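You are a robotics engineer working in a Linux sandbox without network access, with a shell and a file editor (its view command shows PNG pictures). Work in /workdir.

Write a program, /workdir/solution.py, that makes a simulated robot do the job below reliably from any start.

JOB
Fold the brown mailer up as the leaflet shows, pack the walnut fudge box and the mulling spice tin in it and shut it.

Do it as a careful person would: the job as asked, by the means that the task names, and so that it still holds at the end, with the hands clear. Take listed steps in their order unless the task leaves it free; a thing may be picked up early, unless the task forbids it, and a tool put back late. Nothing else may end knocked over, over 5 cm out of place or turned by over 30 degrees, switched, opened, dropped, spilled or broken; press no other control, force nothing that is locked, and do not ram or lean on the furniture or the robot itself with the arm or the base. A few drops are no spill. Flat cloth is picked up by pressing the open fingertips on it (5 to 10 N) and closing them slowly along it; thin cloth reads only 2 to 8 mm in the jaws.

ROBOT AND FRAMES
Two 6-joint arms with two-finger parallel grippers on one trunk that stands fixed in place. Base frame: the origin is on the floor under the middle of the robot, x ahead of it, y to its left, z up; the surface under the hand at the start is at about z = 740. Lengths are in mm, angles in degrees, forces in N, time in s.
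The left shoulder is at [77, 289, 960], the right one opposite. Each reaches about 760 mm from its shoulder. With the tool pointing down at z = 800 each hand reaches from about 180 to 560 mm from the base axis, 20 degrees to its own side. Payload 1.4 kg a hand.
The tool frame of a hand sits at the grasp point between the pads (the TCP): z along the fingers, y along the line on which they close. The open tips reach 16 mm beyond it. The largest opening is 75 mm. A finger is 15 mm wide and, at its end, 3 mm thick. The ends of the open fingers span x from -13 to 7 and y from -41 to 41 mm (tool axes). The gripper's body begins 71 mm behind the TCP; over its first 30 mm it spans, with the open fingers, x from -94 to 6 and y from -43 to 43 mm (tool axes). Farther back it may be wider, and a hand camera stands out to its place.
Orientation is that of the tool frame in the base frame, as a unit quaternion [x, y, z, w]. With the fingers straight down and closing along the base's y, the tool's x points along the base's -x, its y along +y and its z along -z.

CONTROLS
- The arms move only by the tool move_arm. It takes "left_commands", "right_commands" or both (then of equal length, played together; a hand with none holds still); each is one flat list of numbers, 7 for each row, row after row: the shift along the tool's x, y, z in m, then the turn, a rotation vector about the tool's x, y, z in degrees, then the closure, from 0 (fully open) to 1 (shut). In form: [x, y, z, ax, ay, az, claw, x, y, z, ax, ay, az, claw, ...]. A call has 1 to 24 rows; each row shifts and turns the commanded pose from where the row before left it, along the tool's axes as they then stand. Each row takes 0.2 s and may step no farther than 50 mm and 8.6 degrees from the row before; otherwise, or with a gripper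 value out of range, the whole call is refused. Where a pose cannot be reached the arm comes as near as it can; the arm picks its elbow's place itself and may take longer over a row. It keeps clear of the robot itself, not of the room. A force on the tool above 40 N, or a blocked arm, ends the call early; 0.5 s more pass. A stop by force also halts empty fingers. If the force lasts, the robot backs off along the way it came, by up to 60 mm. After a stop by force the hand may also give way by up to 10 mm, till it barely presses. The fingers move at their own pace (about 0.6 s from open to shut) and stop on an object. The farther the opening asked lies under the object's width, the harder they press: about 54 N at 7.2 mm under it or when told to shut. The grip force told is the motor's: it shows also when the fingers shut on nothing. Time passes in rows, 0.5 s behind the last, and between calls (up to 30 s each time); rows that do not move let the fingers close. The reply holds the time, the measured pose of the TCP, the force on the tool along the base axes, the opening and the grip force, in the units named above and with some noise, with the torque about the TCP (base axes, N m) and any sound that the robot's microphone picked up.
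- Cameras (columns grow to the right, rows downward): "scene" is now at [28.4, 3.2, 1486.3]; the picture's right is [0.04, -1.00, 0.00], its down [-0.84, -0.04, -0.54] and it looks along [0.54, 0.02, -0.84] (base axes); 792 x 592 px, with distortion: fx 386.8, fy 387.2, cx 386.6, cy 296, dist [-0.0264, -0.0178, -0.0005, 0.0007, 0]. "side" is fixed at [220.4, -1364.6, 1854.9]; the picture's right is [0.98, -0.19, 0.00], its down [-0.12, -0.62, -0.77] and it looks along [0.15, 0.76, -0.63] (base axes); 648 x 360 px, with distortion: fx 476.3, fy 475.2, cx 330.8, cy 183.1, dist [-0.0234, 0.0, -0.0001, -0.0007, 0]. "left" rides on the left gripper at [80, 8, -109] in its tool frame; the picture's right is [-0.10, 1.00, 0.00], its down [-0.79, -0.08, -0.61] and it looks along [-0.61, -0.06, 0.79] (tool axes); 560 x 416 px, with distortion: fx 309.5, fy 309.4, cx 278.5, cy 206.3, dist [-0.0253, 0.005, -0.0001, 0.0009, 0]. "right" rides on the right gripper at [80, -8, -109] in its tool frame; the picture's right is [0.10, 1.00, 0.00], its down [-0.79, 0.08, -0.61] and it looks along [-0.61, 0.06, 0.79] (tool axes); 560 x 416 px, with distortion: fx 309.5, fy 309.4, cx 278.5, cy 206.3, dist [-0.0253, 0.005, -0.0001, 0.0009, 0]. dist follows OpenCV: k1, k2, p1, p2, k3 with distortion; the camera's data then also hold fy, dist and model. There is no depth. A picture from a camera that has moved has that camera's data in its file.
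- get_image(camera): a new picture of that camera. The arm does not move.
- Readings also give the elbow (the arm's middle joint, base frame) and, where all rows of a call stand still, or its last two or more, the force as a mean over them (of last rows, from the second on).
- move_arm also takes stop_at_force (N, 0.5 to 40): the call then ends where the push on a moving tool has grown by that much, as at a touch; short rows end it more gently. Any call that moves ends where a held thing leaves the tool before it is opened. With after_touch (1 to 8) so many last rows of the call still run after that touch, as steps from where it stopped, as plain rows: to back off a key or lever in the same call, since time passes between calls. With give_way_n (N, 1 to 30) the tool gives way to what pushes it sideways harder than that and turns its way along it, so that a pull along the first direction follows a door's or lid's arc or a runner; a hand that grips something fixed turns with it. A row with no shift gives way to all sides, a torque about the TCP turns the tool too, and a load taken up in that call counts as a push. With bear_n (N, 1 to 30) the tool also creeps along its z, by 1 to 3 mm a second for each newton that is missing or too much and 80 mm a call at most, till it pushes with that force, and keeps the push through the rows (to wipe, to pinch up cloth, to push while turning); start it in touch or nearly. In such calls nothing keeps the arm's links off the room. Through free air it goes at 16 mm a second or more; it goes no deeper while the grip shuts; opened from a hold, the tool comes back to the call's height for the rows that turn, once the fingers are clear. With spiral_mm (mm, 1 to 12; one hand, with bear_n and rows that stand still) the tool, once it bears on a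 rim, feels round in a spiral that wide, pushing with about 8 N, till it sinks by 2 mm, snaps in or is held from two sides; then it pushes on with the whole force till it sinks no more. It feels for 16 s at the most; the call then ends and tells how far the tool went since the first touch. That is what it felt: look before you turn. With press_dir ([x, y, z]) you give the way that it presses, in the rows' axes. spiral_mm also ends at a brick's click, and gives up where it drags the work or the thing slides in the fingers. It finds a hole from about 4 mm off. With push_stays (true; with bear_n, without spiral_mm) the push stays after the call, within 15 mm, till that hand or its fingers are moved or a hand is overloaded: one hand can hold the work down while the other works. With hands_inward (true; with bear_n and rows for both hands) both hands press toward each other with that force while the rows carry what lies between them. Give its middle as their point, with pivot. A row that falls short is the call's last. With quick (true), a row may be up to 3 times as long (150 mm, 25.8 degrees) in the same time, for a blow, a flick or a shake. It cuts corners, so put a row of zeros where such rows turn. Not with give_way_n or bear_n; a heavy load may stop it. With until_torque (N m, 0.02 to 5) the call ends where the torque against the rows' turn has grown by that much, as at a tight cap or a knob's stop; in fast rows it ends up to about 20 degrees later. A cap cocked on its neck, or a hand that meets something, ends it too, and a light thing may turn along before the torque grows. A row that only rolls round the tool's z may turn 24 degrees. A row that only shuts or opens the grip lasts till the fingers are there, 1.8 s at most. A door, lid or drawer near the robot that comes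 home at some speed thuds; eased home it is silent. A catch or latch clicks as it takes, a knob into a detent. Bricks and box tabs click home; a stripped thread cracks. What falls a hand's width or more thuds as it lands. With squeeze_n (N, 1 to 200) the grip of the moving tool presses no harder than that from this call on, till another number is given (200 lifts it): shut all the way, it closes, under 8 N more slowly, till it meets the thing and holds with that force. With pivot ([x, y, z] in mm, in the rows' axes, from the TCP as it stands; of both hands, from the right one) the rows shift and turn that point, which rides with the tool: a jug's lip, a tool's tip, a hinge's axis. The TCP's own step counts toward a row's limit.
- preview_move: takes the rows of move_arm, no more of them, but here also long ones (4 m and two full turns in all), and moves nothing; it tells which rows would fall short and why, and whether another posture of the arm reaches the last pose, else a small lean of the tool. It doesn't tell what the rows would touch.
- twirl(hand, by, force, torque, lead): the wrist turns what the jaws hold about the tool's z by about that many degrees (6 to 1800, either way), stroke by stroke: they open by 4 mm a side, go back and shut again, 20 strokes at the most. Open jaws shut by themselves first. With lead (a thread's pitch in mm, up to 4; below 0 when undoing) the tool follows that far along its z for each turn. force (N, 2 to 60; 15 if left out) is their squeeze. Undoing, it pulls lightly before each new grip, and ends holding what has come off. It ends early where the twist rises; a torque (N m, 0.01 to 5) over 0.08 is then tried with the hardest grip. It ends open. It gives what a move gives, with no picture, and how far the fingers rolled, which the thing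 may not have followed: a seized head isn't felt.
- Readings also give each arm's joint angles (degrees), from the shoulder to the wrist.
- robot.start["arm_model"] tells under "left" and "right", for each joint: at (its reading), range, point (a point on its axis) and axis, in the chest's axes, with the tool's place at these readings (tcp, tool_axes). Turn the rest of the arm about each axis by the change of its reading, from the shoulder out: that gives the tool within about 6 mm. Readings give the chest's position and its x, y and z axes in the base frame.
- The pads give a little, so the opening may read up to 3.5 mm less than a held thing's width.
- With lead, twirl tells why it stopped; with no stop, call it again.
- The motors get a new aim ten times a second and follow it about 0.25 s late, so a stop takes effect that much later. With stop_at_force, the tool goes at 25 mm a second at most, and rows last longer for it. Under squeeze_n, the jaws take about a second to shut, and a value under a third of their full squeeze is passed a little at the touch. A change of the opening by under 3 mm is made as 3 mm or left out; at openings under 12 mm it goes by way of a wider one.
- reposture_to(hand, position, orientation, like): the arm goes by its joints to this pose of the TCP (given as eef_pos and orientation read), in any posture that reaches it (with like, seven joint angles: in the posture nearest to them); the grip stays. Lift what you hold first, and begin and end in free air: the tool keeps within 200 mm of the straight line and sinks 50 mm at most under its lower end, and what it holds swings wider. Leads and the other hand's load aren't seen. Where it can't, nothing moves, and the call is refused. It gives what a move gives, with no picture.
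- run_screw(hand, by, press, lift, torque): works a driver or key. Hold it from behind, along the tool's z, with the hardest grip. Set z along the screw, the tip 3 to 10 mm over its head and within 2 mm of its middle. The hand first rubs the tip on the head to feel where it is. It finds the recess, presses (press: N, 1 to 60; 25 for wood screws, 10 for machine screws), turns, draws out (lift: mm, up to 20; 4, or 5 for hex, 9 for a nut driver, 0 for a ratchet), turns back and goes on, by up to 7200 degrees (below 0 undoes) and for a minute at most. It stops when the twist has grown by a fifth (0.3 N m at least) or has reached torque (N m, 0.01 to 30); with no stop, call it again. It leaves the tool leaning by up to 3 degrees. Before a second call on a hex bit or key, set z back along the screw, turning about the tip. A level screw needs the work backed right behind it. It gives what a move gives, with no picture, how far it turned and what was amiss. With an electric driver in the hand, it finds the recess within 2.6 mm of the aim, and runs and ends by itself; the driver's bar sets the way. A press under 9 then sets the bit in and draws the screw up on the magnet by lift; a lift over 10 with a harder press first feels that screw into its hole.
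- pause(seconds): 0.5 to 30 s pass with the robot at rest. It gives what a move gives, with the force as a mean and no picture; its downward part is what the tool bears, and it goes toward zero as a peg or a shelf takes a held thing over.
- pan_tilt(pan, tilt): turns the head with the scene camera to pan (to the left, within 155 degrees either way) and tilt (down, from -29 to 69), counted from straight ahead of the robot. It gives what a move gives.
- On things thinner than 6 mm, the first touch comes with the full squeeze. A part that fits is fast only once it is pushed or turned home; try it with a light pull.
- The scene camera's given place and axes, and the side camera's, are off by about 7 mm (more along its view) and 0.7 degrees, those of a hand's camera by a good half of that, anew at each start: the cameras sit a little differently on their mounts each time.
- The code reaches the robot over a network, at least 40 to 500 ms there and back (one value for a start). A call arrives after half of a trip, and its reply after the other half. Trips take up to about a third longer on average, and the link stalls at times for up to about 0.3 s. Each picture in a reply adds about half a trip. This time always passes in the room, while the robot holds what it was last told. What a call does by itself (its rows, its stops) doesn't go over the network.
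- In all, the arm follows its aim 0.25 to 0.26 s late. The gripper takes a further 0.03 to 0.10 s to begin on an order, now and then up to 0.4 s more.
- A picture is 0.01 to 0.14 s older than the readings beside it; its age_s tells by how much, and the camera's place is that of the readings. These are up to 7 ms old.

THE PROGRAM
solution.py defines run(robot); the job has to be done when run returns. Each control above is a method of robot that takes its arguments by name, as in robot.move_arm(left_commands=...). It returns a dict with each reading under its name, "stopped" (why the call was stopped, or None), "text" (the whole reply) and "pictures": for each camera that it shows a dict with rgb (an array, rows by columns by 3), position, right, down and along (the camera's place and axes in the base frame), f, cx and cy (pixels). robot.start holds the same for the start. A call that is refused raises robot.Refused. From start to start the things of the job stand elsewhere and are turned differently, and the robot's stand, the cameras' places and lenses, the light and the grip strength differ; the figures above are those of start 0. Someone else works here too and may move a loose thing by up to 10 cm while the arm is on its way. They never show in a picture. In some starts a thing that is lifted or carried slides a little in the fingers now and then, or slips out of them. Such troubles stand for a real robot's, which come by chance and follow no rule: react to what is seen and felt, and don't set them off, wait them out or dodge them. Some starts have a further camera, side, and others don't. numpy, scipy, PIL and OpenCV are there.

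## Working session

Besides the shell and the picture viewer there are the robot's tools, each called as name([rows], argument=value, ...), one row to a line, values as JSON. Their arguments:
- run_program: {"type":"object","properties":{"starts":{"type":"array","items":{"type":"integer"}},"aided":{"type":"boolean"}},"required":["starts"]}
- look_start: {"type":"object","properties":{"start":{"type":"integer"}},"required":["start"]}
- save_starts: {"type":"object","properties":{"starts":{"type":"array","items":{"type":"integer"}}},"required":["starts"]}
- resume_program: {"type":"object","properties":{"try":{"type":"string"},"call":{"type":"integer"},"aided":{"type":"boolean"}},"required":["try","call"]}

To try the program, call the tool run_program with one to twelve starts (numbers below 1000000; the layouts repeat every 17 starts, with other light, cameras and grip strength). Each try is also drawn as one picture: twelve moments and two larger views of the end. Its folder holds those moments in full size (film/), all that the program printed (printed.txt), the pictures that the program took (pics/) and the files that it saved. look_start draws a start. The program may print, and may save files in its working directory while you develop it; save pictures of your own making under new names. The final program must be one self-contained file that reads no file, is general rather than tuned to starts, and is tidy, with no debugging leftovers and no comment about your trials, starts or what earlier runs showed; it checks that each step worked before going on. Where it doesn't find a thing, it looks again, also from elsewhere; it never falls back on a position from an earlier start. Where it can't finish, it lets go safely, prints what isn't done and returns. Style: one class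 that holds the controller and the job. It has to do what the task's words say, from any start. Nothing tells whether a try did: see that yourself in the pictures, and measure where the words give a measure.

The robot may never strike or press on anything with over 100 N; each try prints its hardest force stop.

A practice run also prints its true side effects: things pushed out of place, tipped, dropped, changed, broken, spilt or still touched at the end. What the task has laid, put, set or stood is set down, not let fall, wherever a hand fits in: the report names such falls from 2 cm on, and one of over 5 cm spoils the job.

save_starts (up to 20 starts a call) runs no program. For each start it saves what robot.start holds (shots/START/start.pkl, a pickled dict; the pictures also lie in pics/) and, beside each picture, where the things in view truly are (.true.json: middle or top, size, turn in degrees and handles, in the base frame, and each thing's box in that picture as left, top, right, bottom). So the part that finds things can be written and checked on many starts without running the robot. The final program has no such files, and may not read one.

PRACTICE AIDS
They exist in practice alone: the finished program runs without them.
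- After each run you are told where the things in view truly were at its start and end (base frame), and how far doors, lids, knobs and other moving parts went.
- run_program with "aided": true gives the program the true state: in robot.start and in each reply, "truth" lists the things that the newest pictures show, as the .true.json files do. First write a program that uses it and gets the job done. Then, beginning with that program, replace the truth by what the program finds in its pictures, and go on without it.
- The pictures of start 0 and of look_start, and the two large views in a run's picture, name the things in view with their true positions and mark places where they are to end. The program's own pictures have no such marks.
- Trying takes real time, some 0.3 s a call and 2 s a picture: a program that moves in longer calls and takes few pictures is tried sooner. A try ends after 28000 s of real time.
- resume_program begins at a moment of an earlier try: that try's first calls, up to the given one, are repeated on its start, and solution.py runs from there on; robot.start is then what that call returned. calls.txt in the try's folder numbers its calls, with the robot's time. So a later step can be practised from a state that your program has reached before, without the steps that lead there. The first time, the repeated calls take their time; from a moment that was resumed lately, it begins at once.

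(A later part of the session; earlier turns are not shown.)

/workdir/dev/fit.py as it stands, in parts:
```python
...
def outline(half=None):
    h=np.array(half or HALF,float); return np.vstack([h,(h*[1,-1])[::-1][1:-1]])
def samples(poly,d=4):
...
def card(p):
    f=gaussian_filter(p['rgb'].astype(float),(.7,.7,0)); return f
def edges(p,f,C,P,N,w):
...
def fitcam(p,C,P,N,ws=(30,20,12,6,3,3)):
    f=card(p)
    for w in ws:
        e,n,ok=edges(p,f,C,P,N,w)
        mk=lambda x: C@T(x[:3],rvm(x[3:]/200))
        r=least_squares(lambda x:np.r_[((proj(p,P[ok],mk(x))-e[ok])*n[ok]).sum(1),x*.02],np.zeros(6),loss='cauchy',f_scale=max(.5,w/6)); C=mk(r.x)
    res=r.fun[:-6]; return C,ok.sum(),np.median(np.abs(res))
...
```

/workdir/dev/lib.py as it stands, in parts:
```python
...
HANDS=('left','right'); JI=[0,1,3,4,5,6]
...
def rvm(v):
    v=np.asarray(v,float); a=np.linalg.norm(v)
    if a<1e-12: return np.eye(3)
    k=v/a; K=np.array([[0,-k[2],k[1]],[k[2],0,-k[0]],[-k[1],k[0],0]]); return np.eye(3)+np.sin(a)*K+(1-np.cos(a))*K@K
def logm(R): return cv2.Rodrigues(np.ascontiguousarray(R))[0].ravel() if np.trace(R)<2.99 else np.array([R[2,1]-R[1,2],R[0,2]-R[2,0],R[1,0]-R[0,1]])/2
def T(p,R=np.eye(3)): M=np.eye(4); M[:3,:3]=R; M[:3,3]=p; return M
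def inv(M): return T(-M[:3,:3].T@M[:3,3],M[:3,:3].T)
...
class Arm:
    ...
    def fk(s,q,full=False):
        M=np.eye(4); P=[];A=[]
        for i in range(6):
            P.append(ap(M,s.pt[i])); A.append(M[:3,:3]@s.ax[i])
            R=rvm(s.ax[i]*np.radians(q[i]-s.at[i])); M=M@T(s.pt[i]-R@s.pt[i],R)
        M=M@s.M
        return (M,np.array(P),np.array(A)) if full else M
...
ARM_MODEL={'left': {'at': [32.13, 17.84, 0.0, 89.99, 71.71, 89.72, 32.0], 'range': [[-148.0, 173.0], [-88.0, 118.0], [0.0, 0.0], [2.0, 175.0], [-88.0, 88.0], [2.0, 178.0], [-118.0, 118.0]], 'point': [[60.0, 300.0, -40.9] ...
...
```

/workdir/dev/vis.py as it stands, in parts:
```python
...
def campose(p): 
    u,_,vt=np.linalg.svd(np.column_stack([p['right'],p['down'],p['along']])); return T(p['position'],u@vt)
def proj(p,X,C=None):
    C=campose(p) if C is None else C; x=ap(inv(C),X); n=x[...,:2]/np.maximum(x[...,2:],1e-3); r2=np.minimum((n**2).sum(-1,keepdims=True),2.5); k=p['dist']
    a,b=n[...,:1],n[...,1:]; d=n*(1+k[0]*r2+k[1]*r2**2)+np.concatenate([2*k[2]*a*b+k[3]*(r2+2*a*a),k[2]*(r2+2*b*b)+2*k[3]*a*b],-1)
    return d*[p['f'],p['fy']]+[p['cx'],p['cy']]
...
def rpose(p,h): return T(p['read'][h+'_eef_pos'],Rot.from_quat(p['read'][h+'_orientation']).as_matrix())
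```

```bash
cd /workdir; ls dev runs; wc -l dev/*.py
```

```text
dev:
e2.py
e3.py
e4.py
e5.py
e6.py
e7.py
e8.py
fit.py
lib.py
mk.sh
t1.py
t2.py
vis.py

runs:
002_start9
003_start9
004_start9
005_start9
006_start9
007_start9
008_start9
009_start9
010_start9
011_start9
012_start9
013_start0
013_start8
   30 dev/e2.py
   19 dev/e3.py
   14 dev/e4.py
   19 dev/e5.py
   15 dev/e6.py
   17 dev/e7.py
   24 dev/e8.py
   52 dev/fit.py
  119 dev/lib.py
    9 dev/t1.py
   14 dev/t2.py
   24 dev/vis.py
  356 total
```

```bash
cd /workdir; cat dev/lib.py; cat dev/fit.py; cat dev/vis.py; cat dev/mk.sh
```

```text
import numpy as np, pickle, time, cv2
from scipy.spatial.transform import Rotation as Rot
from scipy.optimize import least_squares
np.set_printoptions(precision=1, suppress=True, linewidth=170)
HANDS=('left','right'); JI=[0,1,3,4,5,6]
def unit(v): v=np.asarray(v,float); return v/np.linalg.norm(v)
def rotm(axis,deg): return Rot.from_rotvec(unit(axis)*np.radians(deg)).as_matrix()
def rvm(v):
    v=np.asarray(v,float); a=np.linalg.norm(v)
    if a<1e-12: return np.eye(3)
    k=v/a; K=np.array([[0,-k[2],k[1]],[k[2],0,-k[0]],[-k[1],k[0],0]]); return np.eye(3)+np.sin(a)*K+(1-np.cos(a))*K@K
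def logm(R): return cv2.Rodrigues(np.ascontiguousarray(R))[0].ravel() if np.trace(R)<2.99 else np.array([R[2,1]-R[1,2],R[0,2]-R[2,0],R[1,0]-R[0,1]])/2
def T(p,R=np.eye(3)): M=np.eye(4); M[:3,:3]=R; M[:3,3]=p; return M
def inv(M): return T(-M[:3,:3].T@M[:3,3],M[:3,:3].T)
def ap(M,p): return np.asarray(p,float)@M[:3,:3].T+M[:3,3]
def frame(z,x):
    z=unit(z); x=np.asarray(x,float); x=unit(x-z*(x@z)); return np.column_stack([x,np.cross(z,x),z])
DOWN=frame([0,0,-1],[-1,0,0]); RZ=lambda a: rotm([0,0,1],a); RY=lambda a: rotm([0,1,0],a); RX=lambda a: rotm([1,0,0],a)
class Arm:
    def __init__(s,m,chest):
        s.at=np.array(m['at'],float)[JI]; s.rng=np.array(m['range'],float)[JI]; s.pt=np.array(m['point'],float)[JI]+chest
        s.ax=np.array([unit(np.array(m['axis'][i])) for i in JI]); u,_,vt=np.linalg.svd(np.array(m['tool_axes']).T); s.M=T(np.array(m['tcp'])+chest,u@vt)
    def fk(s,q,full=False):
        M=np.eye(4); P=[];A=[]
        for i in range(6):
            P.append(ap(M,s.pt[i])); A.append(M[:3,:3]@s.ax[i])
            R=rvm(s.ax[i]*np.radians(q[i]-s.at[i])); M=M@T(s.pt[i]-R@s.pt[i],R)
        M=M@s.M
        return (M,np.array(P),np.array(A)) if full else M
    def jac(s,q):
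        M,P,A=s.fk(q,True); return np.vstack([np.cross(A,M[:3,3]-P).T,A.T])
    def ik(s,G,q0,it=60):
        q=np.array(q0,float); W=np.array([1,1,1,200,200,200.])
        for _ in range(it):
            M,P,A=s.fk(q,True); e=np.r_[G[:3,3]-M[:3,3],logm(G[:3,:3]@M[:3,:3].T)]*W
            if np.linalg.norm(e)<.05: break
            J=np.vstack([np.cross(A,M[:3,3]-P).T,A.T])*W[:,None]
            d=np.degrees(np.linalg.solve(J.T@J+25*np.eye(6),J.T@e)); d*=min(1,20/np.abs(d).max())
            q=np.clip(q+d,s.rng[:,0],s.rng[:,1])
        return q,np.linalg.norm(e)
    def margin(s,q): return min((q-s.rng[:,0]).min(),(s.rng[:,1]-q).min())
class Ctl:
    def __init__(s,robot):
        s.robot=robot; s.r=robot.start; s.log=[]; s.pics=[]; s.n=0
        am=robot.start.get('arm_model') or ARM_MODEL
        s.arm={h:Arm(am[h],np.array([0,0,960.])) for h in HANDS}
        s.cmd={h:s.meas(h) for h in HANDS}; s.grip={h:float(np.clip(1-s.r[h+'_width']/75,0,1)) for h in HANDS}
        s.truth={}; s.note(s.r)
    def note(s,r):
        for t in r.get('truth') or []: s.truth[t['name'].replace('brown mailer ','')]=t
        s.seen=[t['name'].replace('brown mailer ','') for t in r.get('truth') or []]
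    def meas(s,h): return T(s.r[h+'_eef_pos'],Rot.from_quat(s.r[h+'_orientation']).as_matrix())
    def q(s,h): return np.array(s.r[h+'_joint angles'])[JI]
    def F(s,h): return np.array(s.r.get(h+'_mean force',s.r[h+'_ft_force']))
    def rows(s,h,poses,grips):
        out=[]; A=s.cmd[h]
        for B,g in zip(poses,grips):
            D=inv(A)@B; out+=list(D[:3,3]/1000)+list(np.degrees(logm(D[:3,:3])))+[g]; A=B
        return [float(x) for x in out]
    def play(s,paths,grips=None,**kw):
        n=max(len(p) for p in paths.values()); grips=grips or {}
        paths={h:list(p)+[p[-1]]*(n-len(p)) for h,p in paths.items()}
        G={h:(list(grips[h])+[grips[h][-1]]*n)[:n] if np.ndim(grips.get(h)) else [grips.get(h,s.grip[h])]*n for h in paths}
        for k in range(0,n,24):
            a={h+'_commands':s.rows(h,paths[h][k:k+24],G[h][k:k+24]) for h in paths}
            s.r=s.robot.move_arm(**a,**kw); s.note(s.r); s.n+=1
            for h in paths: s.cmd[h]=paths[h][k:k+24][-1]; s.grip[h]=G[h][k:k+24][-1]
            odd=[l for l in s.r['text'].split('\n') if not any(l.startswith(x) for x in ('time_s','left_','right_','chest','head','left joints','right joints'))]
            if odd: print('  [%d]'%s.n,' | '.join(odd)[:400])
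            s.log.append(({h:s.cmd[h].copy() for h in HANDS},{k:v for k,v in s.r.items() if k not in('pictures','text')}))
            if s.r['stopped'] or 'out of reach' in s.r['text']:
                for h in paths: s.cmd[h]=s.meas(h)
                return False
        return True
    @staticmethod
    def line(A,B,step=30,turn=7,n=1,about=(0,0,0)):
        rv=logm(A[:3,:3].T@B[:3,:3]); a=ap(A,about); b=ap(B,about)
        n=max(n,int(np.ceil(np.linalg.norm(B[:3,3]-A[:3,3])/step)),int(np.ceil(np.degrees(np.linalg.norm(rv))/turn)))
        out=[]
        for i in range(1,n+1):
            R=A[:3,:3]@rvm(rv*i/n); out.append(T(a+(b-a)*i/n-R@np.array(about,float),R))
        return out
    def go(s,goals,grips=None,step=30,turn=7,n=1,**kw):
        paths={}
        for h,g in goals.items():
            A=s.cmd[h]; P=[]
            for B in (g if isinstance(g,list) else [g]): P+=s.line(A,B,step,turn,n); A=B
            paths[h]=P
        return s.play(paths,grips,**kw)
    def still(s,hs=HANDS,n=2,**kw): return s.play({h:[s.cmd[h]]*n for h in hs},**kw)
    def pic(s,cam):
        r=s.robot.get_image(camera=cam); s.note(r); s.n+=1; p=dict(r['pictures'][cam]); p['cam']=cam; p['n']=s.n
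        p['read']={k:v for k,v in s.r.items() if k not in('pictures','text','truth','arm_model')}; p['truth']=r.get('truth'); s.pics.append(p); return p
    def show(s,h,tag=''):
        M=s.meas(h); print(f'{s.n} {tag} {h} t={s.r["time_s"]} p',M[:3,3],'p-cmd',M[:3,3]-s.cmd[h][:3,3],'rot',np.degrees(logm(M[:3,:3]@s.cmd[h][:3,:3].T)),'F',s.F(h),'w',s.r[h+'_width'])
    def angles(s,tag=''):
        ab=lambda n:''.join(w[0] for w in n.split())
        m=s.truth.get('brown mailer')
        print(f'{s.n} {tag} box',m['centre'],m['yaw'],m['tilt'],' '.join(f"{ab(n)}={t['now']:.0f}" for n,t in sorted(s.truth.items()) if 'now' in t and n in s.seen and abs(t['now'])>=.5))
    def box(s):
        m=s.truth['brown mailer']; return T([m['centre'][0],m['centre'][1],740],RZ(m['yaw']+90))
    def save(s): pickle.dump((s.log,s.pics),open('log.pkl','wb'))
ARM_MODEL={'left': {'at': [32.13, 17.84, 0.0, 89.99, 71.71, 89.72, 32.0], 'range': [[-148.0, 173.0], [-88.0, 118.0], [0.0, 0.0], [2.0, 175.0], [-88.0, 88.0], [2.0, 178.0], [-118.0, 118.0]], 'point': [[60.0, 300.0, -40.9], [76.9, 289.3, 0.0], [76.9, 289.3, 0.0], [145.4, 246.3, 251.3], [358.5, 112.5, 233.4], [392.4, 91.2, 159.7], [359.1, 111.9, 124.1]], 'axis': [[0.0, 0.0, -1.0], [0.5319, 0.8468, 0.0], [0.0, 0.0, 0.0], [0.5319, 0.8468, 0.0], [0.5319, 0.8468, 0.0], [0.8468, -0.5318, 0.0081], [-0.0042, 0.0085, 1.0]], 'slides': [False, False, False, False, False, False, False], 'tcp': [315.7, 110.9, -7.1], 'tool_axes': [[-1.0, 0.0023, -0.0042], [0.0024, 1.0, -0.0085], [0.0042, -0.0085, -1.0]]}, 'right': {'at': [29.96, 14.06, 0.0, 94.94, 71.11, 89.84, 29.8], 'range': [[-148.0, 173.0], [-88.0, 118.0], [0.0, 0.0], [2.0, 175.0], [-88.0, 88.0], [2.0, 178.0], [-118.0, 118.0]], 'point': [[60.0, -300.0, -40.9], [77.3, -290.0, 0.0], [77.3, -290.0, 0.0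], [132.9, -258.0, 256.1], [350.5, -132.5, 233.1], [384.6, -112.9, 159.0], [350.3, -132.6, 123.8]], 'axis': [[0.0, 0.0, 1.0], [-0.4993, 0.8664, 0.0], [0.0, 0.0, 0.0], [-0.4993, 0.8664, 0.0], [-0.4993, 0.8664, 0.0], [-0.8664, -0.4993, 0.0019], [-0.003, 0.0015, -1.0]], 'slides': [False, False, False, False, False, False, False], 'tcp': [305.9, -132.5, -7.1], 'tool_axes': [[-1.0, -0.0027, 0.003], [-0.0027, 1.0, 0.0015], [-0.003, 0.0015, -1.0]]}}
def tipT(p,R,tip): return T(np.array(p,float)-R@np.array(tip,float),R)
def press(c,h,G,d=5):
    c.go({h:T([0,0,-d])@G},step=4); c.show(h,'press'); return c.meas(h)[2,3]+0.07*c.F(h)[2]-G[2,3]
def prev(c,goals):
    a={}; n=max(len(g) for g in goals.values())
    for h,g in goals.items(): g=list(g)+[g[-1]]*(n-len(g)); a[h+'_commands']=c.rows(h,g,[c.grip[h]]*n)
    return c.robot.preview_move(**a)['text']
def jpath(c,h,goals):
    a=c.arm[h]; q0=a.ik(c.cmd[h],c.q(h))[0]; P=[]; A=c.cmd[h]
    for G in goals:
        q1,e=a.ik(G,q0)
        if e>1 or a.margin(q1)<1: print('IK!',h,G[:3,3],q1,e)
        B=a.fk(q1); n=int(np.ceil(max(np.linalg.norm(B[:3,3]-A[:3,3])/30,np.abs(q1-q0).max()/6,np.degrees(np.linalg.norm(logm(A[:3,:3].T@B[:3,:3])))/6,.1)))
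        P+=[a.fk(q0+(q1-q0)*t) for t in np.linspace(0,1,n+1)[1:]]; q0=q1; A=B
    return P
def trav(c,goals,grips=None): return c.go({h:jpath(c,h,g if isinstance(g,list) else [g]) for h,g in goals.items()},grips,step=48,turn=8.4)
import sys; sys.path.insert(0,'/workdir/dev')
from vis import *
from scipy.ndimage import map_coordinates, gaussian_filter, gaussian_filter1d
HALF=[(-110.5,0),(-112,5),(-116,9),(-121.5,10.5),(-121.5,95),(-118,95),(-118,124),(-103.5,148.3),(-66,148.3),(-62,144.5),(-62,95),(-59.5,98),(-59.5,161),(-56,161),(-56,168),(-54.5,227),(54.5,227),(56,168),(56,161),(59.5,161),(59.5,98),(62,95),(62,144.5),(66,148.3),(103.5,148.3),(118,124),(118,95),(121.5,95),(124,87),(127,98),(133,108.5),(143,120),(156,131),(172,140),(212,140),(228,87),(236,87),(236,82),(277,82),(287,77),(291.5,67),(291.5,0)]
def outline(half=None):
    h=np.array(half or HALF,float); return np.vstack([h,(h*[1,-1])[::-1][1:-1]])
def samples(poly,d=4):
    P=[];N=[]
    for a,b in zip(poly,np.roll(poly,-1,0)):
        L=np.linalg.norm(b-a)
        if L<9: continue
        t=(b-a)/L; n=np.array([-t[1],t[0]])
        for s in np.linspace(3,L-3,max(2,int(L/d))):
            p=a+t*s
            if 55<abs(p[0])<63 and 95<abs(p[1])<152: continue
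            P.append([*p,3]); N.append([*n,0])
    return np.array(P),np.array(N)
def card(p):
    f=gaussian_filter(p['rgb'].astype(float),(.7,.7,0)); return f
def edges(p,f,C,P,N,w):
    uv=proj(p,P,C); t=np.cross(N,[0,0,1.]); tv=proj(p,P+t,C)-uv; nv=proj(p,P+N,C)-uv
    n=np.column_stack([tv[:,1],-tv[:,0]]); n/=np.linalg.norm(n,axis=1)[:,None]+1e-9; n*=np.sign((n*nv).sum(1))[:,None]
    H,W=f.shape[:2]; ok=(ap(inv(C),P)[:,2]>20)&(uv[:,0]>4)&(uv[:,0]<W-5)&(uv[:,1]>4)&(uv[:,1]<H-5)
    s=np.arange(-w-4,w+4.1,.5); X=uv[:,None]+n[:,None]*s[None,:,None]
    c=np.stack([map_coordinates(f[...,k],[X[...,1],X[...,0]],order=1,mode='nearest') for k in range(3)],-1)
    ch=c[...,0]-c[...,2]; lum=c.mean(-1)
    g=-(np.roll(ch,-2,1)-np.roll(ch,2,1))/(np.roll(lum,4,1)+25); g[:,:8]=0; g[:,-8:]=0
    k=g.argmax(1); i=np.arange(len(k)); gm,g0,gp=g[i,k-1],g[i,k],g[i,np.minimum(k+1,len(s)-1)]
    off=s[k]+.25*(gm-gp)/np.minimum(gm-2*g0+gp,-1e-6)
    out=lum[i,np.minimum(k+8,len(s)-1)]; ins=lum[i,k-6]
    ok&=(g0>.07)&(out>.35*ins)&(ins>25)
    return uv+n*off[:,None],n,ok
def fitcam(p,C,P,N,ws=(30,20,12,6,3,3)):
    f=card(p)
    for w in ws:
        e,n,ok=edges(p,f,C,P,N,w)
        mk=lambda x: C@T(x[:3],rvm(x[3:]/200))
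        r=least_squares(lambda x:np.r_[((proj(p,P[ok],mk(x))-e[ok])*n[ok]).sum(1),x*.02],np.zeros(6),loss='cauchy',f_scale=max(.5,w/6)); C=mk(r.x)
    res=r.fun[:-6]; return C,ok.sum(),np.median(np.abs(res))
if __name__=='__main__':
    log,pics=pickle.load(open('/workdir/runs/003_start9/log.pkl','rb')); B=T([405.2,-68.2,740],RZ(-4.1)); P,N=samples(outline())
    ims=[]; acc=0; wt=0
    for i,p in enumerate(pics):
        if p['cam']=='scene' and i>0: continue
        C0=inv(B)@campose(p); C,n,r=fitcam(p,C0,P,N); print(i,p['cam'],n,round(r,2),C[:3,3]-C0[:3,3],np.degrees(logm(C[:3,:3]@C0[:3,:3].T)))
        im=p['rgb'].copy()
        for X,col in((C0,(255,0,0)),(C,(0,0,255))):
            for q in proj(p,P,X):
                if abs(q).max()<2000: cv2.circle(im,(int(q[0]),int(q[1])),1,col,-1)
        if p['cam']!='scene': ims.append(im)
        p['C']=C
    sheet(ims,3); pickle.dump(pics,open('/workdir/tmp/p3.pkl','wb'))
import sys; sys.path.insert(0,'/workdir/dev')
from lib import *
def K(p): return np.array([[p['f'],0,p['cx']],[0,p['fy'],p['cy']],[0,0,1]])
def campose(p): 
    u,_,vt=np.linalg.svd(np.column_stack([p['right'],p['down'],p['along']])); return T(p['position'],u@vt)
def proj(p,X,C=None):
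    C=campose(p) if C is None else C; x=ap(inv(C),X); n=x[...,:2]/np.maximum(x[...,2:],1e-3); r2=np.minimum((n**2).sum(-1,keepdims=True),2.5); k=p['dist']
    a,b=n[...,:1],n[...,1:]; d=n*(1+k[0]*r2+k[1]*r2**2)+np.concatenate([2*k[2]*a*b+k[3]*(r2+2*a*a),k[2]*(r2+2*b*b)+2*k[3]*a*b],-1)
    return d*[p['f'],p['fy']]+[p['cx'],p['cy']]
def rect(p,M,xr,yr,s,C=None,z=0):
    gx,gy=np.meshgrid(np.arange(xr[0],xr[1],1/s),np.arange(yr[0],yr[1],1/s)); uv=proj(p,ap(M,np.dstack([gx,gy,gx*0+z])),C).astype(np.float32)
    return cv2.remap(p['rgb'],uv[...,0],uv[...,1],cv2.INTER_CUBIC)
def grid(im,xr,yr,s,d=20):
    im=im.copy()
    for x in range(int(np.ceil(xr[0]/d))*d,xr[1],d):
        for y in range(int(np.ceil(yr[0]/d))*d,yr[1],d): cv2.circle(im,(int((x-xr[0])*s),int((y-yr[0])*s)),1,(0,0,255),-1)
        cv2.putText(im,str(x),(int((x-xr[0])*s)-10,10),0,.35,(255,0,0),1)
    for y in range(int(np.ceil(yr[0]/d))*d,yr[1],d): cv2.putText(im,str(y),(0,int((y-yr[0])*s)+4),0,.35,(255,0,0),1)
    return im
def sheet(ims,cols,name='/workdir/tmp/a.png'):
    h=max(i.shape[0] for i in ims); w=max(i.shape[1] for i in ims); rows=(len(ims)+cols-1)//cols; o=np.zeros((rows*h,cols*w,3),np.uint8)
    for k,i in enumerate(ims): o[k//cols*h:k//cols*h+i.shape[0],k%cols*w:k%cols*w+i.shape[1]]=i
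    cv2.imwrite(name,o[...,::-1])
def rpose(p,h): return T(p['read'][h+'_eef_pos'],Rot.from_quat(p['read'][h+'_orientation']).as_matrix())
#!/bin/bash
cd /workdir; cat dev/lib.py "${@}" > solution.py; python3 -c "import ast;ast.parse(open('solution.py').read())"
```

```bash
cd /workdir; cat dev/e8.py; echo; cat dev/e5.py; echo; cat dev/e6.py; ls runs/013_start0 runs/013_start0/pics | head -30; cat runs/013_start0/printed.txt | tail -40
```

```text
def run(robot):
    c=Ctl(robot); rng=np.random.default_rng(1); park=lambda sg:T([280,430*sg,980],DOWN)
    trav(c,{'left':park(1),'right':park(-1)})
    c.pic('scene'); B=c.box()
    for h,sg in(('left',1),('right',-1)):
        a=c.arm[h]; L=[]
        while len(L)<20:
            R=rvm(np.r_[rng.normal(0,.4,2),0])@RZ(rng.uniform(-150,90)*sg)@DOWN; ax=R@[-.61,0,.79]
            if ax[2]>-.65: continue
            cam=ap(B,[rng.uniform(-30,120),rng.uniform(-40,110)*sg,0])-ax*rng.uniform(190,300); G=T(cam-R@[80,0,-109],R)
            if G[2,3]<810 or G[0,3]>B[0,3]+200: continue
            q,e=a.ik(G,[20,30,90,50,90,0]); M,P,_=a.fk(q,True)
            if e>.5 or a.margin(q)<6 or min(P[3,0],cam[0])<215: continue
            L.append((q,G))
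        L.sort(key=lambda t:t[0][5])
        for k,(q,G) in enumerate(L):
            trav(c,{h:[T([0,0,0])@G]},{h:1 if k%4 else 0}); c.still([h],1); c.pic(h)
        for u,v,yaw,tx,ty in((0,60,0,0,0),(-30,0,-60,0,0),(30,80,60,0,0),(0,40,0,30,0),(0,70,-40,0,-25),(-40,70,-90,-15,10)):
            G=B@tipT([u,v*sg,3],RZ(yaw*sg)@RX(-tx*sg)@RY(ty)@DOWN,[0,0,16]); q,e=a.ik(T([0,0,35])@G,c.q(h))
            if e>.5: print('skip',h,u,v); continue
            trav(c,{h:[T([0,0,35])@G,T([0,0,12])@G]},{h:1}); c.pic(h); press(c,h,G,4); c.pic(h); c.go({h:T([0,0,35])@G})
        trav(c,{h:park(sg)})
    c.pic('scene')
    c.save()

def run(robot):
    c=Ctl(robot); h='right'
    c.go({'left':T([300,400,1000],DOWN),'right':T([300,-400,1000],DOWN)},step=45)
    c.pic('scene'); B=c.box()
    def RR(t): t=np.radians(t); return frame([np.sin(t),0,-np.cos(t)],[0,-1,0])
    P=lambda u,z,t,y=0: B@tipT([u,-45,z],RR(t),[0,y,16])
    trav(c,{h:[P(-89,60,8),P(-89,15,8)]},{h:0})
    h1=press(c,h,P(-89,5,8),0)+5; c.go({h:[P(-89,18,8),P(-89,18,-8)]})
    h2=press(c,h,P(-89,8,-8),0)+8; c.go({h:P(-89,18,-8)})
    t0=(h2-h1)/2/39*57.3; z0=(h1+h2)/2-39*np.sin(np.radians(8)); print(h1,h2,t0,z0)
    c.go({h:[P(-89,18,t0),P(-89,z0-4,t0)]},step=6); c.show(h,'down'); c.pic(h)
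    w=66; c.play({h:[c.cmd[h]]*4},{h:1-w/75}); c.show(h,'sq'); print(c.r[h+'_grasp_force']); c.pic(h); c.angles()
    A=ap(inv(B)@c.cmd[h],[0,-w/2-1.5,16]); print(A)
    for t in (5,10,20,30,40):
        c.go({h:P(A[0],A[2],t0-t,-w/2-1.5)},turn=2.5); c.show(h,t); c.angles(c.r[h+'_grasp_force'])
    c.pic(h); c.pic('scene'); c.angles()
    c.play({h:[c.cmd[h]]*3},{h:0}); c.angles()
    c.go({h:T([0,0,60])@c.cmd[h]}); c.angles(); c.pic('scene'); robot.pause(seconds=20); c.pic('scene'); c.angles()
    c.save()

def run(robot):
    c=Ctl(robot); h='right'; B=T([405,-68,740],RZ(-4))
    def RR(t): t=np.radians(t); return frame([np.sin(t),0,-np.cos(t)],[0,-1,0])
    P=lambda u,z,t,y=0: B@tipT([u,-45,z],RR(t),[0,y,16])
    t0=1.89; z0=3.03; c.cmd[h]=P(-89,z0-4,t0); c.grip[h]=0
    c.go({h:P(-89,z0-9,t0)},step=3); c.show(h,'down')
    w=64; c.play({h:[c.cmd[h]]*2},{h:1-w/75}); c.show(h,'sq'); print(c.r[h+'_grasp_force'])
    A=ap(inv(B)@c.cmd[h],[0,-w/2-1.5,16]); print(A)
    for t in (5,10,15,20,30,40):
        c.go({h:P(A[0],A[2]-t/10,t0-t,-w/2-1.5)},turn=2.5); c.show(h,t); c.angles(c.r[h+'_grasp_force'])
        if t in (10,): c.pic(h)
    c.pic(h); c.pic('scene'); c.angles()
    c.play({h:[c.cmd[h]]*3},{h:0}); c.angles()
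    c.go({h:T([-20,0,40])@c.cmd[h]}); c.angles(); c.pic('scene'); robot.pause(seconds=20); c.pic('scene'); c.angles()
    c.save()
runs/013_start0:
calls.txt
film
film.png
log.pkl
pics
printed.txt
solution.py

runs/013_start0/pics:
000_left.json
000_left.png
000_right.json
000_right.png
000_scene.json
000_scene.png
000_side.json
000_side.png
002_scene.json
002_scene.png
007_left.json
007_left.png
010_left.json
010_left.png
014_left.json
014_left.png
017_left.json
017_left.png
021_left.json
021_left.png
66 press left t=71.9 p [355.3  20.1 758.5] p-cmd [-0.2 -0.9  3.5] rot [-0.1 -0.   0.3] F [ 0.5 -0.3  5.3] w 0.0
71 press left t=77.6 p [343.2 -45.7 758.9] p-cmd [ 1.2 -0.9  3.9] rot [-0.2 -0.2  0.1] F [-1.4  1.3  3.7] w 0.0
76 press left t=85.3 p [379.4  47.6 759.9] p-cmd [ 0.1 -0.4  4.9] rot [-0.7  0.2 -0.1] F [-1.6  1.6  8.7] w 0.0
81 press left t=91.4 p [357.6   5.  761.4] p-cmd [-1.  -4.4  8.5] rot [-2.1  0.9 -0.4] F [ 0.2  5.5 15. ] w 0.0
86 press left t=97.0 p [347.   33.9 762.3] p-cmd [0.2 0.4 8.8] rot [ 0.2  0.4 -0.2] F [-6.9  5.5 30.4] w 0.0
91 press left t=102.6 p [311.6  16.5 758.5] p-cmd [ 0.6 -0.   4.3] rot [0.  0.2 0.1] F [-0.3  1.2  4.6] w 0.0
157 press right t=183.0 p [386.3 -94.  759.3] p-cmd [-0.2  1.   4.3] rot [-0.1  0.1  0.1] F [-1.4 -1.5  7.5] w 0.0
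162 press right t=188.8 p [342.7 -44.2 760.3] p-cmd [0.7 0.6 5.3] rot [-0.3  0.2  0. ] F [-1.3 -0.7  9.5] w 0.0
167 press right t=196.4 p [ 421.3 -105.8  757.2] p-cmd [0.6 0.7 2.2] rot [-0.2  0.1  0.3] F [-1.6  0.3  3.4] w 0.0
172 press right t=202.6 p [384.3 -82.5 755.2] p-cmd [0.9 0.9 2.3] rot [ 0.2 -0.  -0.2] F [-1.1 -1.   2.9] w 0.0
177 press right t=208.2 p [ 385.  -109.   754.6] p-cmd [-0.2  1.2  1.1] rot [ 0.1  0.4 -0.2] F [-1.1  0.3  1.4] w 0.0
182 press right t=213.9 p [ 347.4 -114.5  758. ] p-cmd [ 1.6 -1.2  3.8] rot [-0.7 -0.4  0.1] F [-2.2 -0.5  7.8] w 0.0
```

View /workdir/start0/pics/000_scene.png

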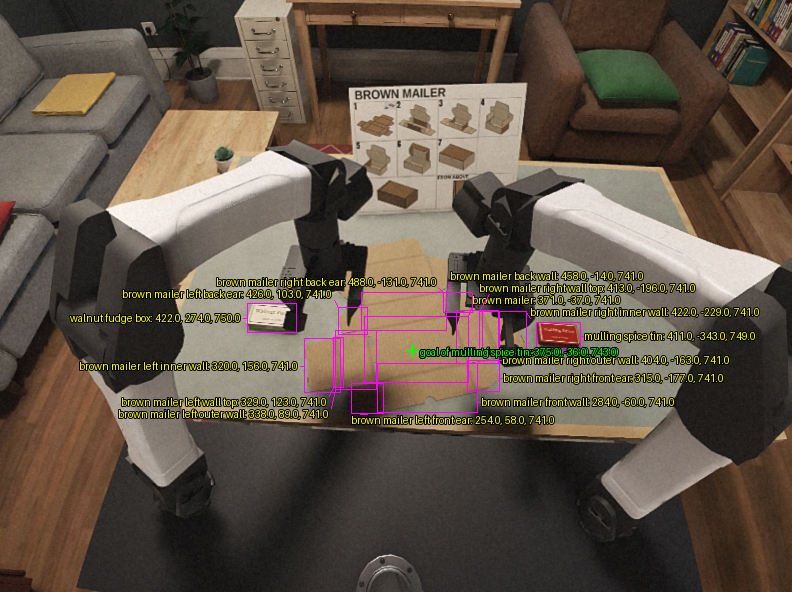

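```bash
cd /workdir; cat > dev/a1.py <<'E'
import sys; sys.path.insert(0,'/workdir/dev')
from fit import *
P,N=samples(outline())
for run in ('013_start0','013_start8'):
    log,pics=pickle.load(open(f'/workdir/runs/{run}/log.pkl','rb')); ims=[]; last=None
    for i,p in enumerate(pics):
        for t in p['truth'] or []:
            if t['name']=='brown mailer': last=t
        B=T([*last['centre'][:2],740],RZ(last['yaw']+90)); p['B']=B
        C0=inv(B)@campose(p); C,n,r=fitcam(p,C0,P,N,(36,28,20,12,6,3,3)); p['C']=B@C; p['nfit']=n; p['res']=r
        print(run[-1],i,p['cam'],last['centre'][:2],last['yaw'],n,round(r,2),(B@C)[:3,3]-campose(p)[:3,3],np.degrees(logm((B@C)[:3,:3]@campose(p)[:3,:3].T)))
    pickle.dump(pics,open(f'/workdir/tmp/c{run[-1]}.pkl','wb'))
E
python3 dev/a1.py | head -70
```

```text
0 0 scene [371.0, -37.0] -75.0 388 0.2 [-14.5  -1.3  -2.7] [0.1 0.1 0.7]
0 1 left [371.0, -37.0] -75.0 77 0.18 [  4.4   7.6 -14.2] [ 2.6  3.7 -0.9]
0 2 left [371.0, -37.0] -75.0 227 0.39 [  3.1   5.6 -13. ] [ 0.9  4.4 -0.5]
0 3 left [371.0, -37.0] -75.0 212 0.41 [  9.3   5.7 -15.3] [ 2.2  4.5 -1. ]
0 4 left [371.0, -37.0] -75.0 161 0.38 [ 13.    5.2 -14.3] [ 2.5  4.4 -1.1]
0 5 left [371.0, -37.0] -75.0 111 0.29 [ 11.4   7.3 -13.1] [ 2.3  3.7 -1. ]
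0 6 left [371.0, -37.0] -75.0 145 0.27 [11.6  7.8 -5.1] [ 2.5  3.8 -0.3]
0 7 left [371.0, -37.0] -75.0 175 0.29 [12.   8.  -7.2] [ 3.7  2.8 -0.5]
0 8 left [371.0, -37.0] -75.0 182 0.34 [12.6  7.7 -5.5] [ 3.2  3.5 -0.6]
0 9 left [371.0, -37.0] -75.0 186 0.31 [11.1  6.2 -4.2] [ 1.3  4.3 -0.3]
0 10 left [371.0, -37.0] -75.0 277 0.32 [11.8  6.8 -4.6] [ 1.9  4.  -0.6]
0 11 left [371.0, -37.0] -75.0 257 0.3 [6.9 0.9 1.3] [ 0.6  3.7 -0.5]
0 12 left [371.0, -37.0] -75.0 202 0.28 [10.9  6.8  0.2] [ 2.7  3.  -0.5]
0 13 left [371.0, -37.0] -75.0 145 0.37 [9.6 8.1 0. ] [ 2.2  3.7 -0.7]
0 14 left [371.0, -37.0] -75.0 129 0.28 [16.9  9.2  2.4] [ 3.   3.3 -0.1]
0 15 left [371.0, -37.0] -75.0 249 0.34 [7.4 2.6 0.2] [ 1.7  3.  -0.5]
0 16 left [371.0, -37.0] -75.0 211 0.32 [ 8.1  4.5 -3.5] [ 1.5  2.8 -0.5]
0 17 left [371.0, -37.0] -75.0 205 0.33 [ 8.1  2.  -5.2] [ 1.7  3.3 -0.4]
0 18 left [371.0, -37.0] -75.0 132 0.35 [ 8.1  5.5 -6.6] [ 2.3  3.1 -0.7]
0 19 left [371.0, -37.0] -75.0 144 0.27 [ 3.5  8.8 -9.2] [ 2.2  3.2 -0.7]
0 20 left [371.0, -37.0] -75.0 153 0.28 [ 7.5  5.1 -8.1] [ 1.5  3.5 -0.5]
0 21 left [371.0, -37.0] -75.0 87 0.3 [10.5  8.9 -2.5] [ 2.2  3.3 -0.5]
0 22 left [371.0, -37.0] -75.0 70 0.21 [10.6  8.7 -1. ] [ 2.1  3.5 -0.6]
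0 23 left [371.0, -37.0] -75.0 88 0.23 [12.4 10.5  2.4] [ 3.2  3.3 -0.9]
0 24 left [371.0, -37.0] -75.0 84 0.17 [11.7 10.4  2.3] [ 3.2  3.3 -0.9]
0 25 left [371.0, -37.0] -75.0 105 0.31 [ 7.2  7.7 -8.1] [ 1.7  3.7 -0.6]
0 26 left [371.0, -37.0] -75.0 99 0.38 [ 8.6  8.5 -6.5] [ 1.5  3.8 -0.3]
0 27 left [371.0, -37.0] -75.0 111 0.23 [ 8.7  2.1 -3.2] [ 2.2  3.3 -0.4]
0 28 left [372.0, -41.0] -75.0 105 0.18 [11.6  5.3 -2.1] [ 1.4  3.2 -0.5]
0 29 left [372.0, -41.0] -75.0 176 0.26 [ 8.9  8.6 -2.1] [ 2.8  3.3 -0.9]
0 30 left [372.0, -41.0] -75.0 172 0.25 [9.7 8.1 1.4] [ 2.5  2.9 -0.9]
0 31 left [372.0, -41.0] -75.0 95 0.29 [15.1 10.2 -0.3] [ 3.   3.1 -0.5]
0 32 left [372.0, -41.0] -75.0 48 0.96 [ -24.7   34.  -103.1] [-33.9   7.1  11.6]
0 33 right [372.0, -41.0] -75.0 203 0.31 [-14.7  -5.9   0.4] [ 2.8 -2.8 -3.7]
0 34 right [372.0, -41.0] -75.0 295 0.23 [-14.8  -3.7   1.7] [ 2.2 -3.  -3.6]
0 35 right [372.0, -41.0] -75.0 181 0.26 [-15.9  -6.9   0.1] [ 3.4 -2.8 -3.9]
0 36 right [372.0, -41.0] -75.0 160 0.35 [-16.   -4.8   0.4] [ 2.1 -4.2 -4.1]
0 37 right [372.0, -41.0] -75.0 162 0.29 [-18.2  -8.6  -2.7] [ 3.5 -3.5 -3.8]
0 38 right [372.0, -41.0] -75.0 264 0.24 [-16.4   0.5  -2.3] [ 1.2 -3.2 -4.2]
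0 39 right [372.0, -41.0] -75.0 226 0.27 [-18.1  -4.9  -8.9] [ 5.2 -3.1 -2.9]
0 40 right [372.0, -41.0] -75.0 92 0.33 [-19.6  -3.   -5.9] [ 3.2 -4.6 -3.6]
0 41 right [372.0, -41.0] -75.0 179 0.27 [-18.5   0.9  -6.1] [ 2.8 -3.9 -3.9]
0 42 right [372.0, -41.0] -75.0 212 0.32 [-20.7  -0.4  -8. ] [ 2.5 -4.9 -4.1]
0 43 right [372.0, -41.0] -75.0 225 0.21 [-18.7   3.2 -10.8] [ 3.6 -3.6 -3.8]
0 44 right [372.0, -41.0] -75.0 211 0.28 [-16.9   8.2  -7.1] [ 0.3 -3.4 -4. ]
0 45 right [372.0, -41.0] -75.0 110 0.15 [-17.8   5.1  -8.8] [ 1.5 -3.1 -4.2]
0 46 right [372.0, -41.0] -75.0 190 0.27 [-12.4   9.2  -5. ] [-0.7 -2.4 -3.6]
0 47 right [372.0, -41.0] -75.0 204 0.28 [-21.3   3.5 -18.3] [ 3.4 -5.1 -3.5]
0 48 right [372.0, -41.0] -75.0 108 0.22 [-2.5 10.1 -8.5] [ 0.8 -3.3 -4.1]
0 49 right [372.0, -41.0] -75.0 187 0.22 [-1.9  6.2 -5.8] [-0.5 -1.7 -3.2]
0 50 right [372.0, -41.0] -75.0 198 0.22 [-1.8  8.5 -2.8] [ 1.6 -2.  -4. ]
0 51 right [372.0, -41.0] -75.0 146 0.24 [-2.4 -0.3  1.5] [ 0.4 -0.  -2.3]
0 52 right [372.0, -41.0] -75.0 105 0.31 [ 3.4  1.2 -0.6] [ 0.5 -2.2 -4.3]
0 53 right [372.0, -41.0] -75.0 110 0.21 [-8.6 11.1 -9.6] [ 1.5 -3.4 -4.3]
0 54 right [372.0, -41.0] -75.0 104 0.18 [-8.5 11.  -8.8] [ 1.6 -3.5 -4.3]
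0 55 right [372.0, -41.0] -75.0 120 0.24 [-18.1   3.3  -8.6] [ 2.3 -2.9 -4.1]
0 56 right [372.0, -41.0] -75.0 107 0.25 [-18.1   3.6  -7.8] [ 2.4 -3.  -4.2]
0 57 right [372.0, -41.0] -75.0 108 0.3 [ 1.7  9.9 -2.1] [ 1.3 -2.9 -4.3]
0 58 right [372.0, -41.0] -75.0 102 0.3 [ 0.6  9.2 -2.4] [ 1.3 -3.1 -4.2]
0 59 right [372.0, -41.0] -75.0 129 0.25 [-10.2  10.6  -3.1] [ 0.3 -1.7 -3.6]
0 60 right [372.0, -41.0] -75.0 107 0.15 [-8.5  9.3 -2.6] [ 0.4 -1.7 -3.6]
0 61 right [372.0, -41.0] -75.0 183 0.2 [-14.5   8.6  -3.1] [ 2.4 -2.1 -4.1]
0 62 right [372.0, -41.0] -75.0 177 0.2 [-14.3   8.8  -3.2] [ 2.4 -2.1 -4.1]
0 63 right [372.0, -41.0] -75.0 96 0.19 [-18.3  -2.8  -7.9] [ 4.  -3.2 -3.7]
0 64 right [372.0, -41.0] -75.0 65 1.0 [-11.8  35.2  35.7] [-6.4 -4.6 -1.5]
0 65 scene [372.0, -41.0] -75.0 388 0.22 [-14.3  -2.1  -2.4] [0.2 0.1 0.6]
8 0 scene [320.0, 95.0] -61.0 340 0.22 [ -4.   -3.2 -13.7] [ 0.1  0.  -0.7]
8 1 left [320.0, 95.0] -61.0 174 0.27 [-4.7 -5.2 -5.9] [ 0.7 -0.9 -2.2]
8 2 left [320.0, 95.0] -61.0 64 0.15 [-8.1 -4.6 -5. ] [ 0.5 -1.4 -2.3]
8 3 left [320.0, 95.0] -61.0 138 0.34 [-5.2 -8.  -7.2] [ 1.2 -1.5 -2.1]Exception ignored on flushing sys.stdout:
BrokenPipeError: [Errno 32] Broken pipe
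```

```bash
cd /workdir; python3 dev/a1.py > tmp/o.txt; cat > dev/a2.py <<'E'
import sys; sys.path.insert(0,'/workdir/dev')
from fit import *
np.set_printoptions(precision=2, suppress=True, linewidth=190)
P,N=samples(outline())
arms={h:Arm(ARM_MODEL[h],np.array([0,0,960.])) for h in HANDS}
def prep(s):
    pics=pickle.load(open(f'/workdir/tmp/c{s}.pkl','rb')); D={h:[] for h in HANDS}
    for i,p in enumerate(pics):
        h=p['cam']
        if h=='scene' or p['res']>.6: continue
        C=inv(p['B'])@p['C']; e,n,ok=edges(p,card(p),C,P,N,3)
        f=lambda x:((proj(p,P[ok],C@T(x[:3],rvm(x[3:]/200)))-e[ok])*n[ok]).sum(1)
        J=np.column_stack([(f(np.eye(6)[k]*.01)-f(np.zeros(6)))/.01 for k in range(6)])
        cov=np.linalg.inv(J.T@J)*(1.5**2)
        q=np.array(p['read'][h+'_joint angles'])[JI]
        D[h].append(dict(i=i,C=p['C'],cov=cov,C0=campose(p),M=rpose(p,h),q=q,B=p['B'],F=np.array(p['read'][h+'_ft_force'])))
    return D
if __name__=='__main__':
    out={s:prep(s) for s in '08'}; pickle.dump(out,open('/workdir/tmp/cal.pkl','wb'))
    for s in '08':
      for h in HANDS:
        d=out[s][h]; X=[inv(x['M'])@x['C0'] for x in d]
        print(s,h,'mount',np.mean([x[:3,3] for x in X],0),np.std([x[:3,3] for x in X],0),'fk-meas',np.mean([(inv(x['M'])@arms[h].fk(x['q']))[:3,3] for x in d],0),np.std([(inv(x['M'])@arms[h].fk(x['q']))[:3,3] for x in d],0))
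        print(' sd',np.median([np.sqrt(np.diag(x['cov'])) for x in d],0))
E
python3 dev/a2.py
```

```text
0 left mount [  80.01    8.07 -107.81] [0.66 0.52 0.19] fk-meas [-0.01 -0.08  0.07] [0.26 0.26 0.24]
 sd [0.89 0.81 0.34 0.59 0.54 0.24]
0 right mount [  80.64   -7.61 -110.38] [0.45 0.73 0.22] fk-meas [ 0.05 -0.02 -0.1 ] [0.29 0.24 0.2 ]
 sd [0.97 0.74 0.37 0.57 0.55 0.28]
8 left mount [  79.77    8.26 -107.74] [0.68 0.65 0.25] fk-meas [-0.02  0.05  0.07] [0.22 0.19 0.26]
 sd [1.18 0.85 0.44 0.58 0.67 0.25]
8 right mount [  80.7    -7.82 -110.47] [0.39 0.76 0.21] fk-meas [-0.1   0.03 -0.02] [0.27 0.22 0.21]
 sd [0.9  0.73 0.41 0.53 0.53 0.27]
```

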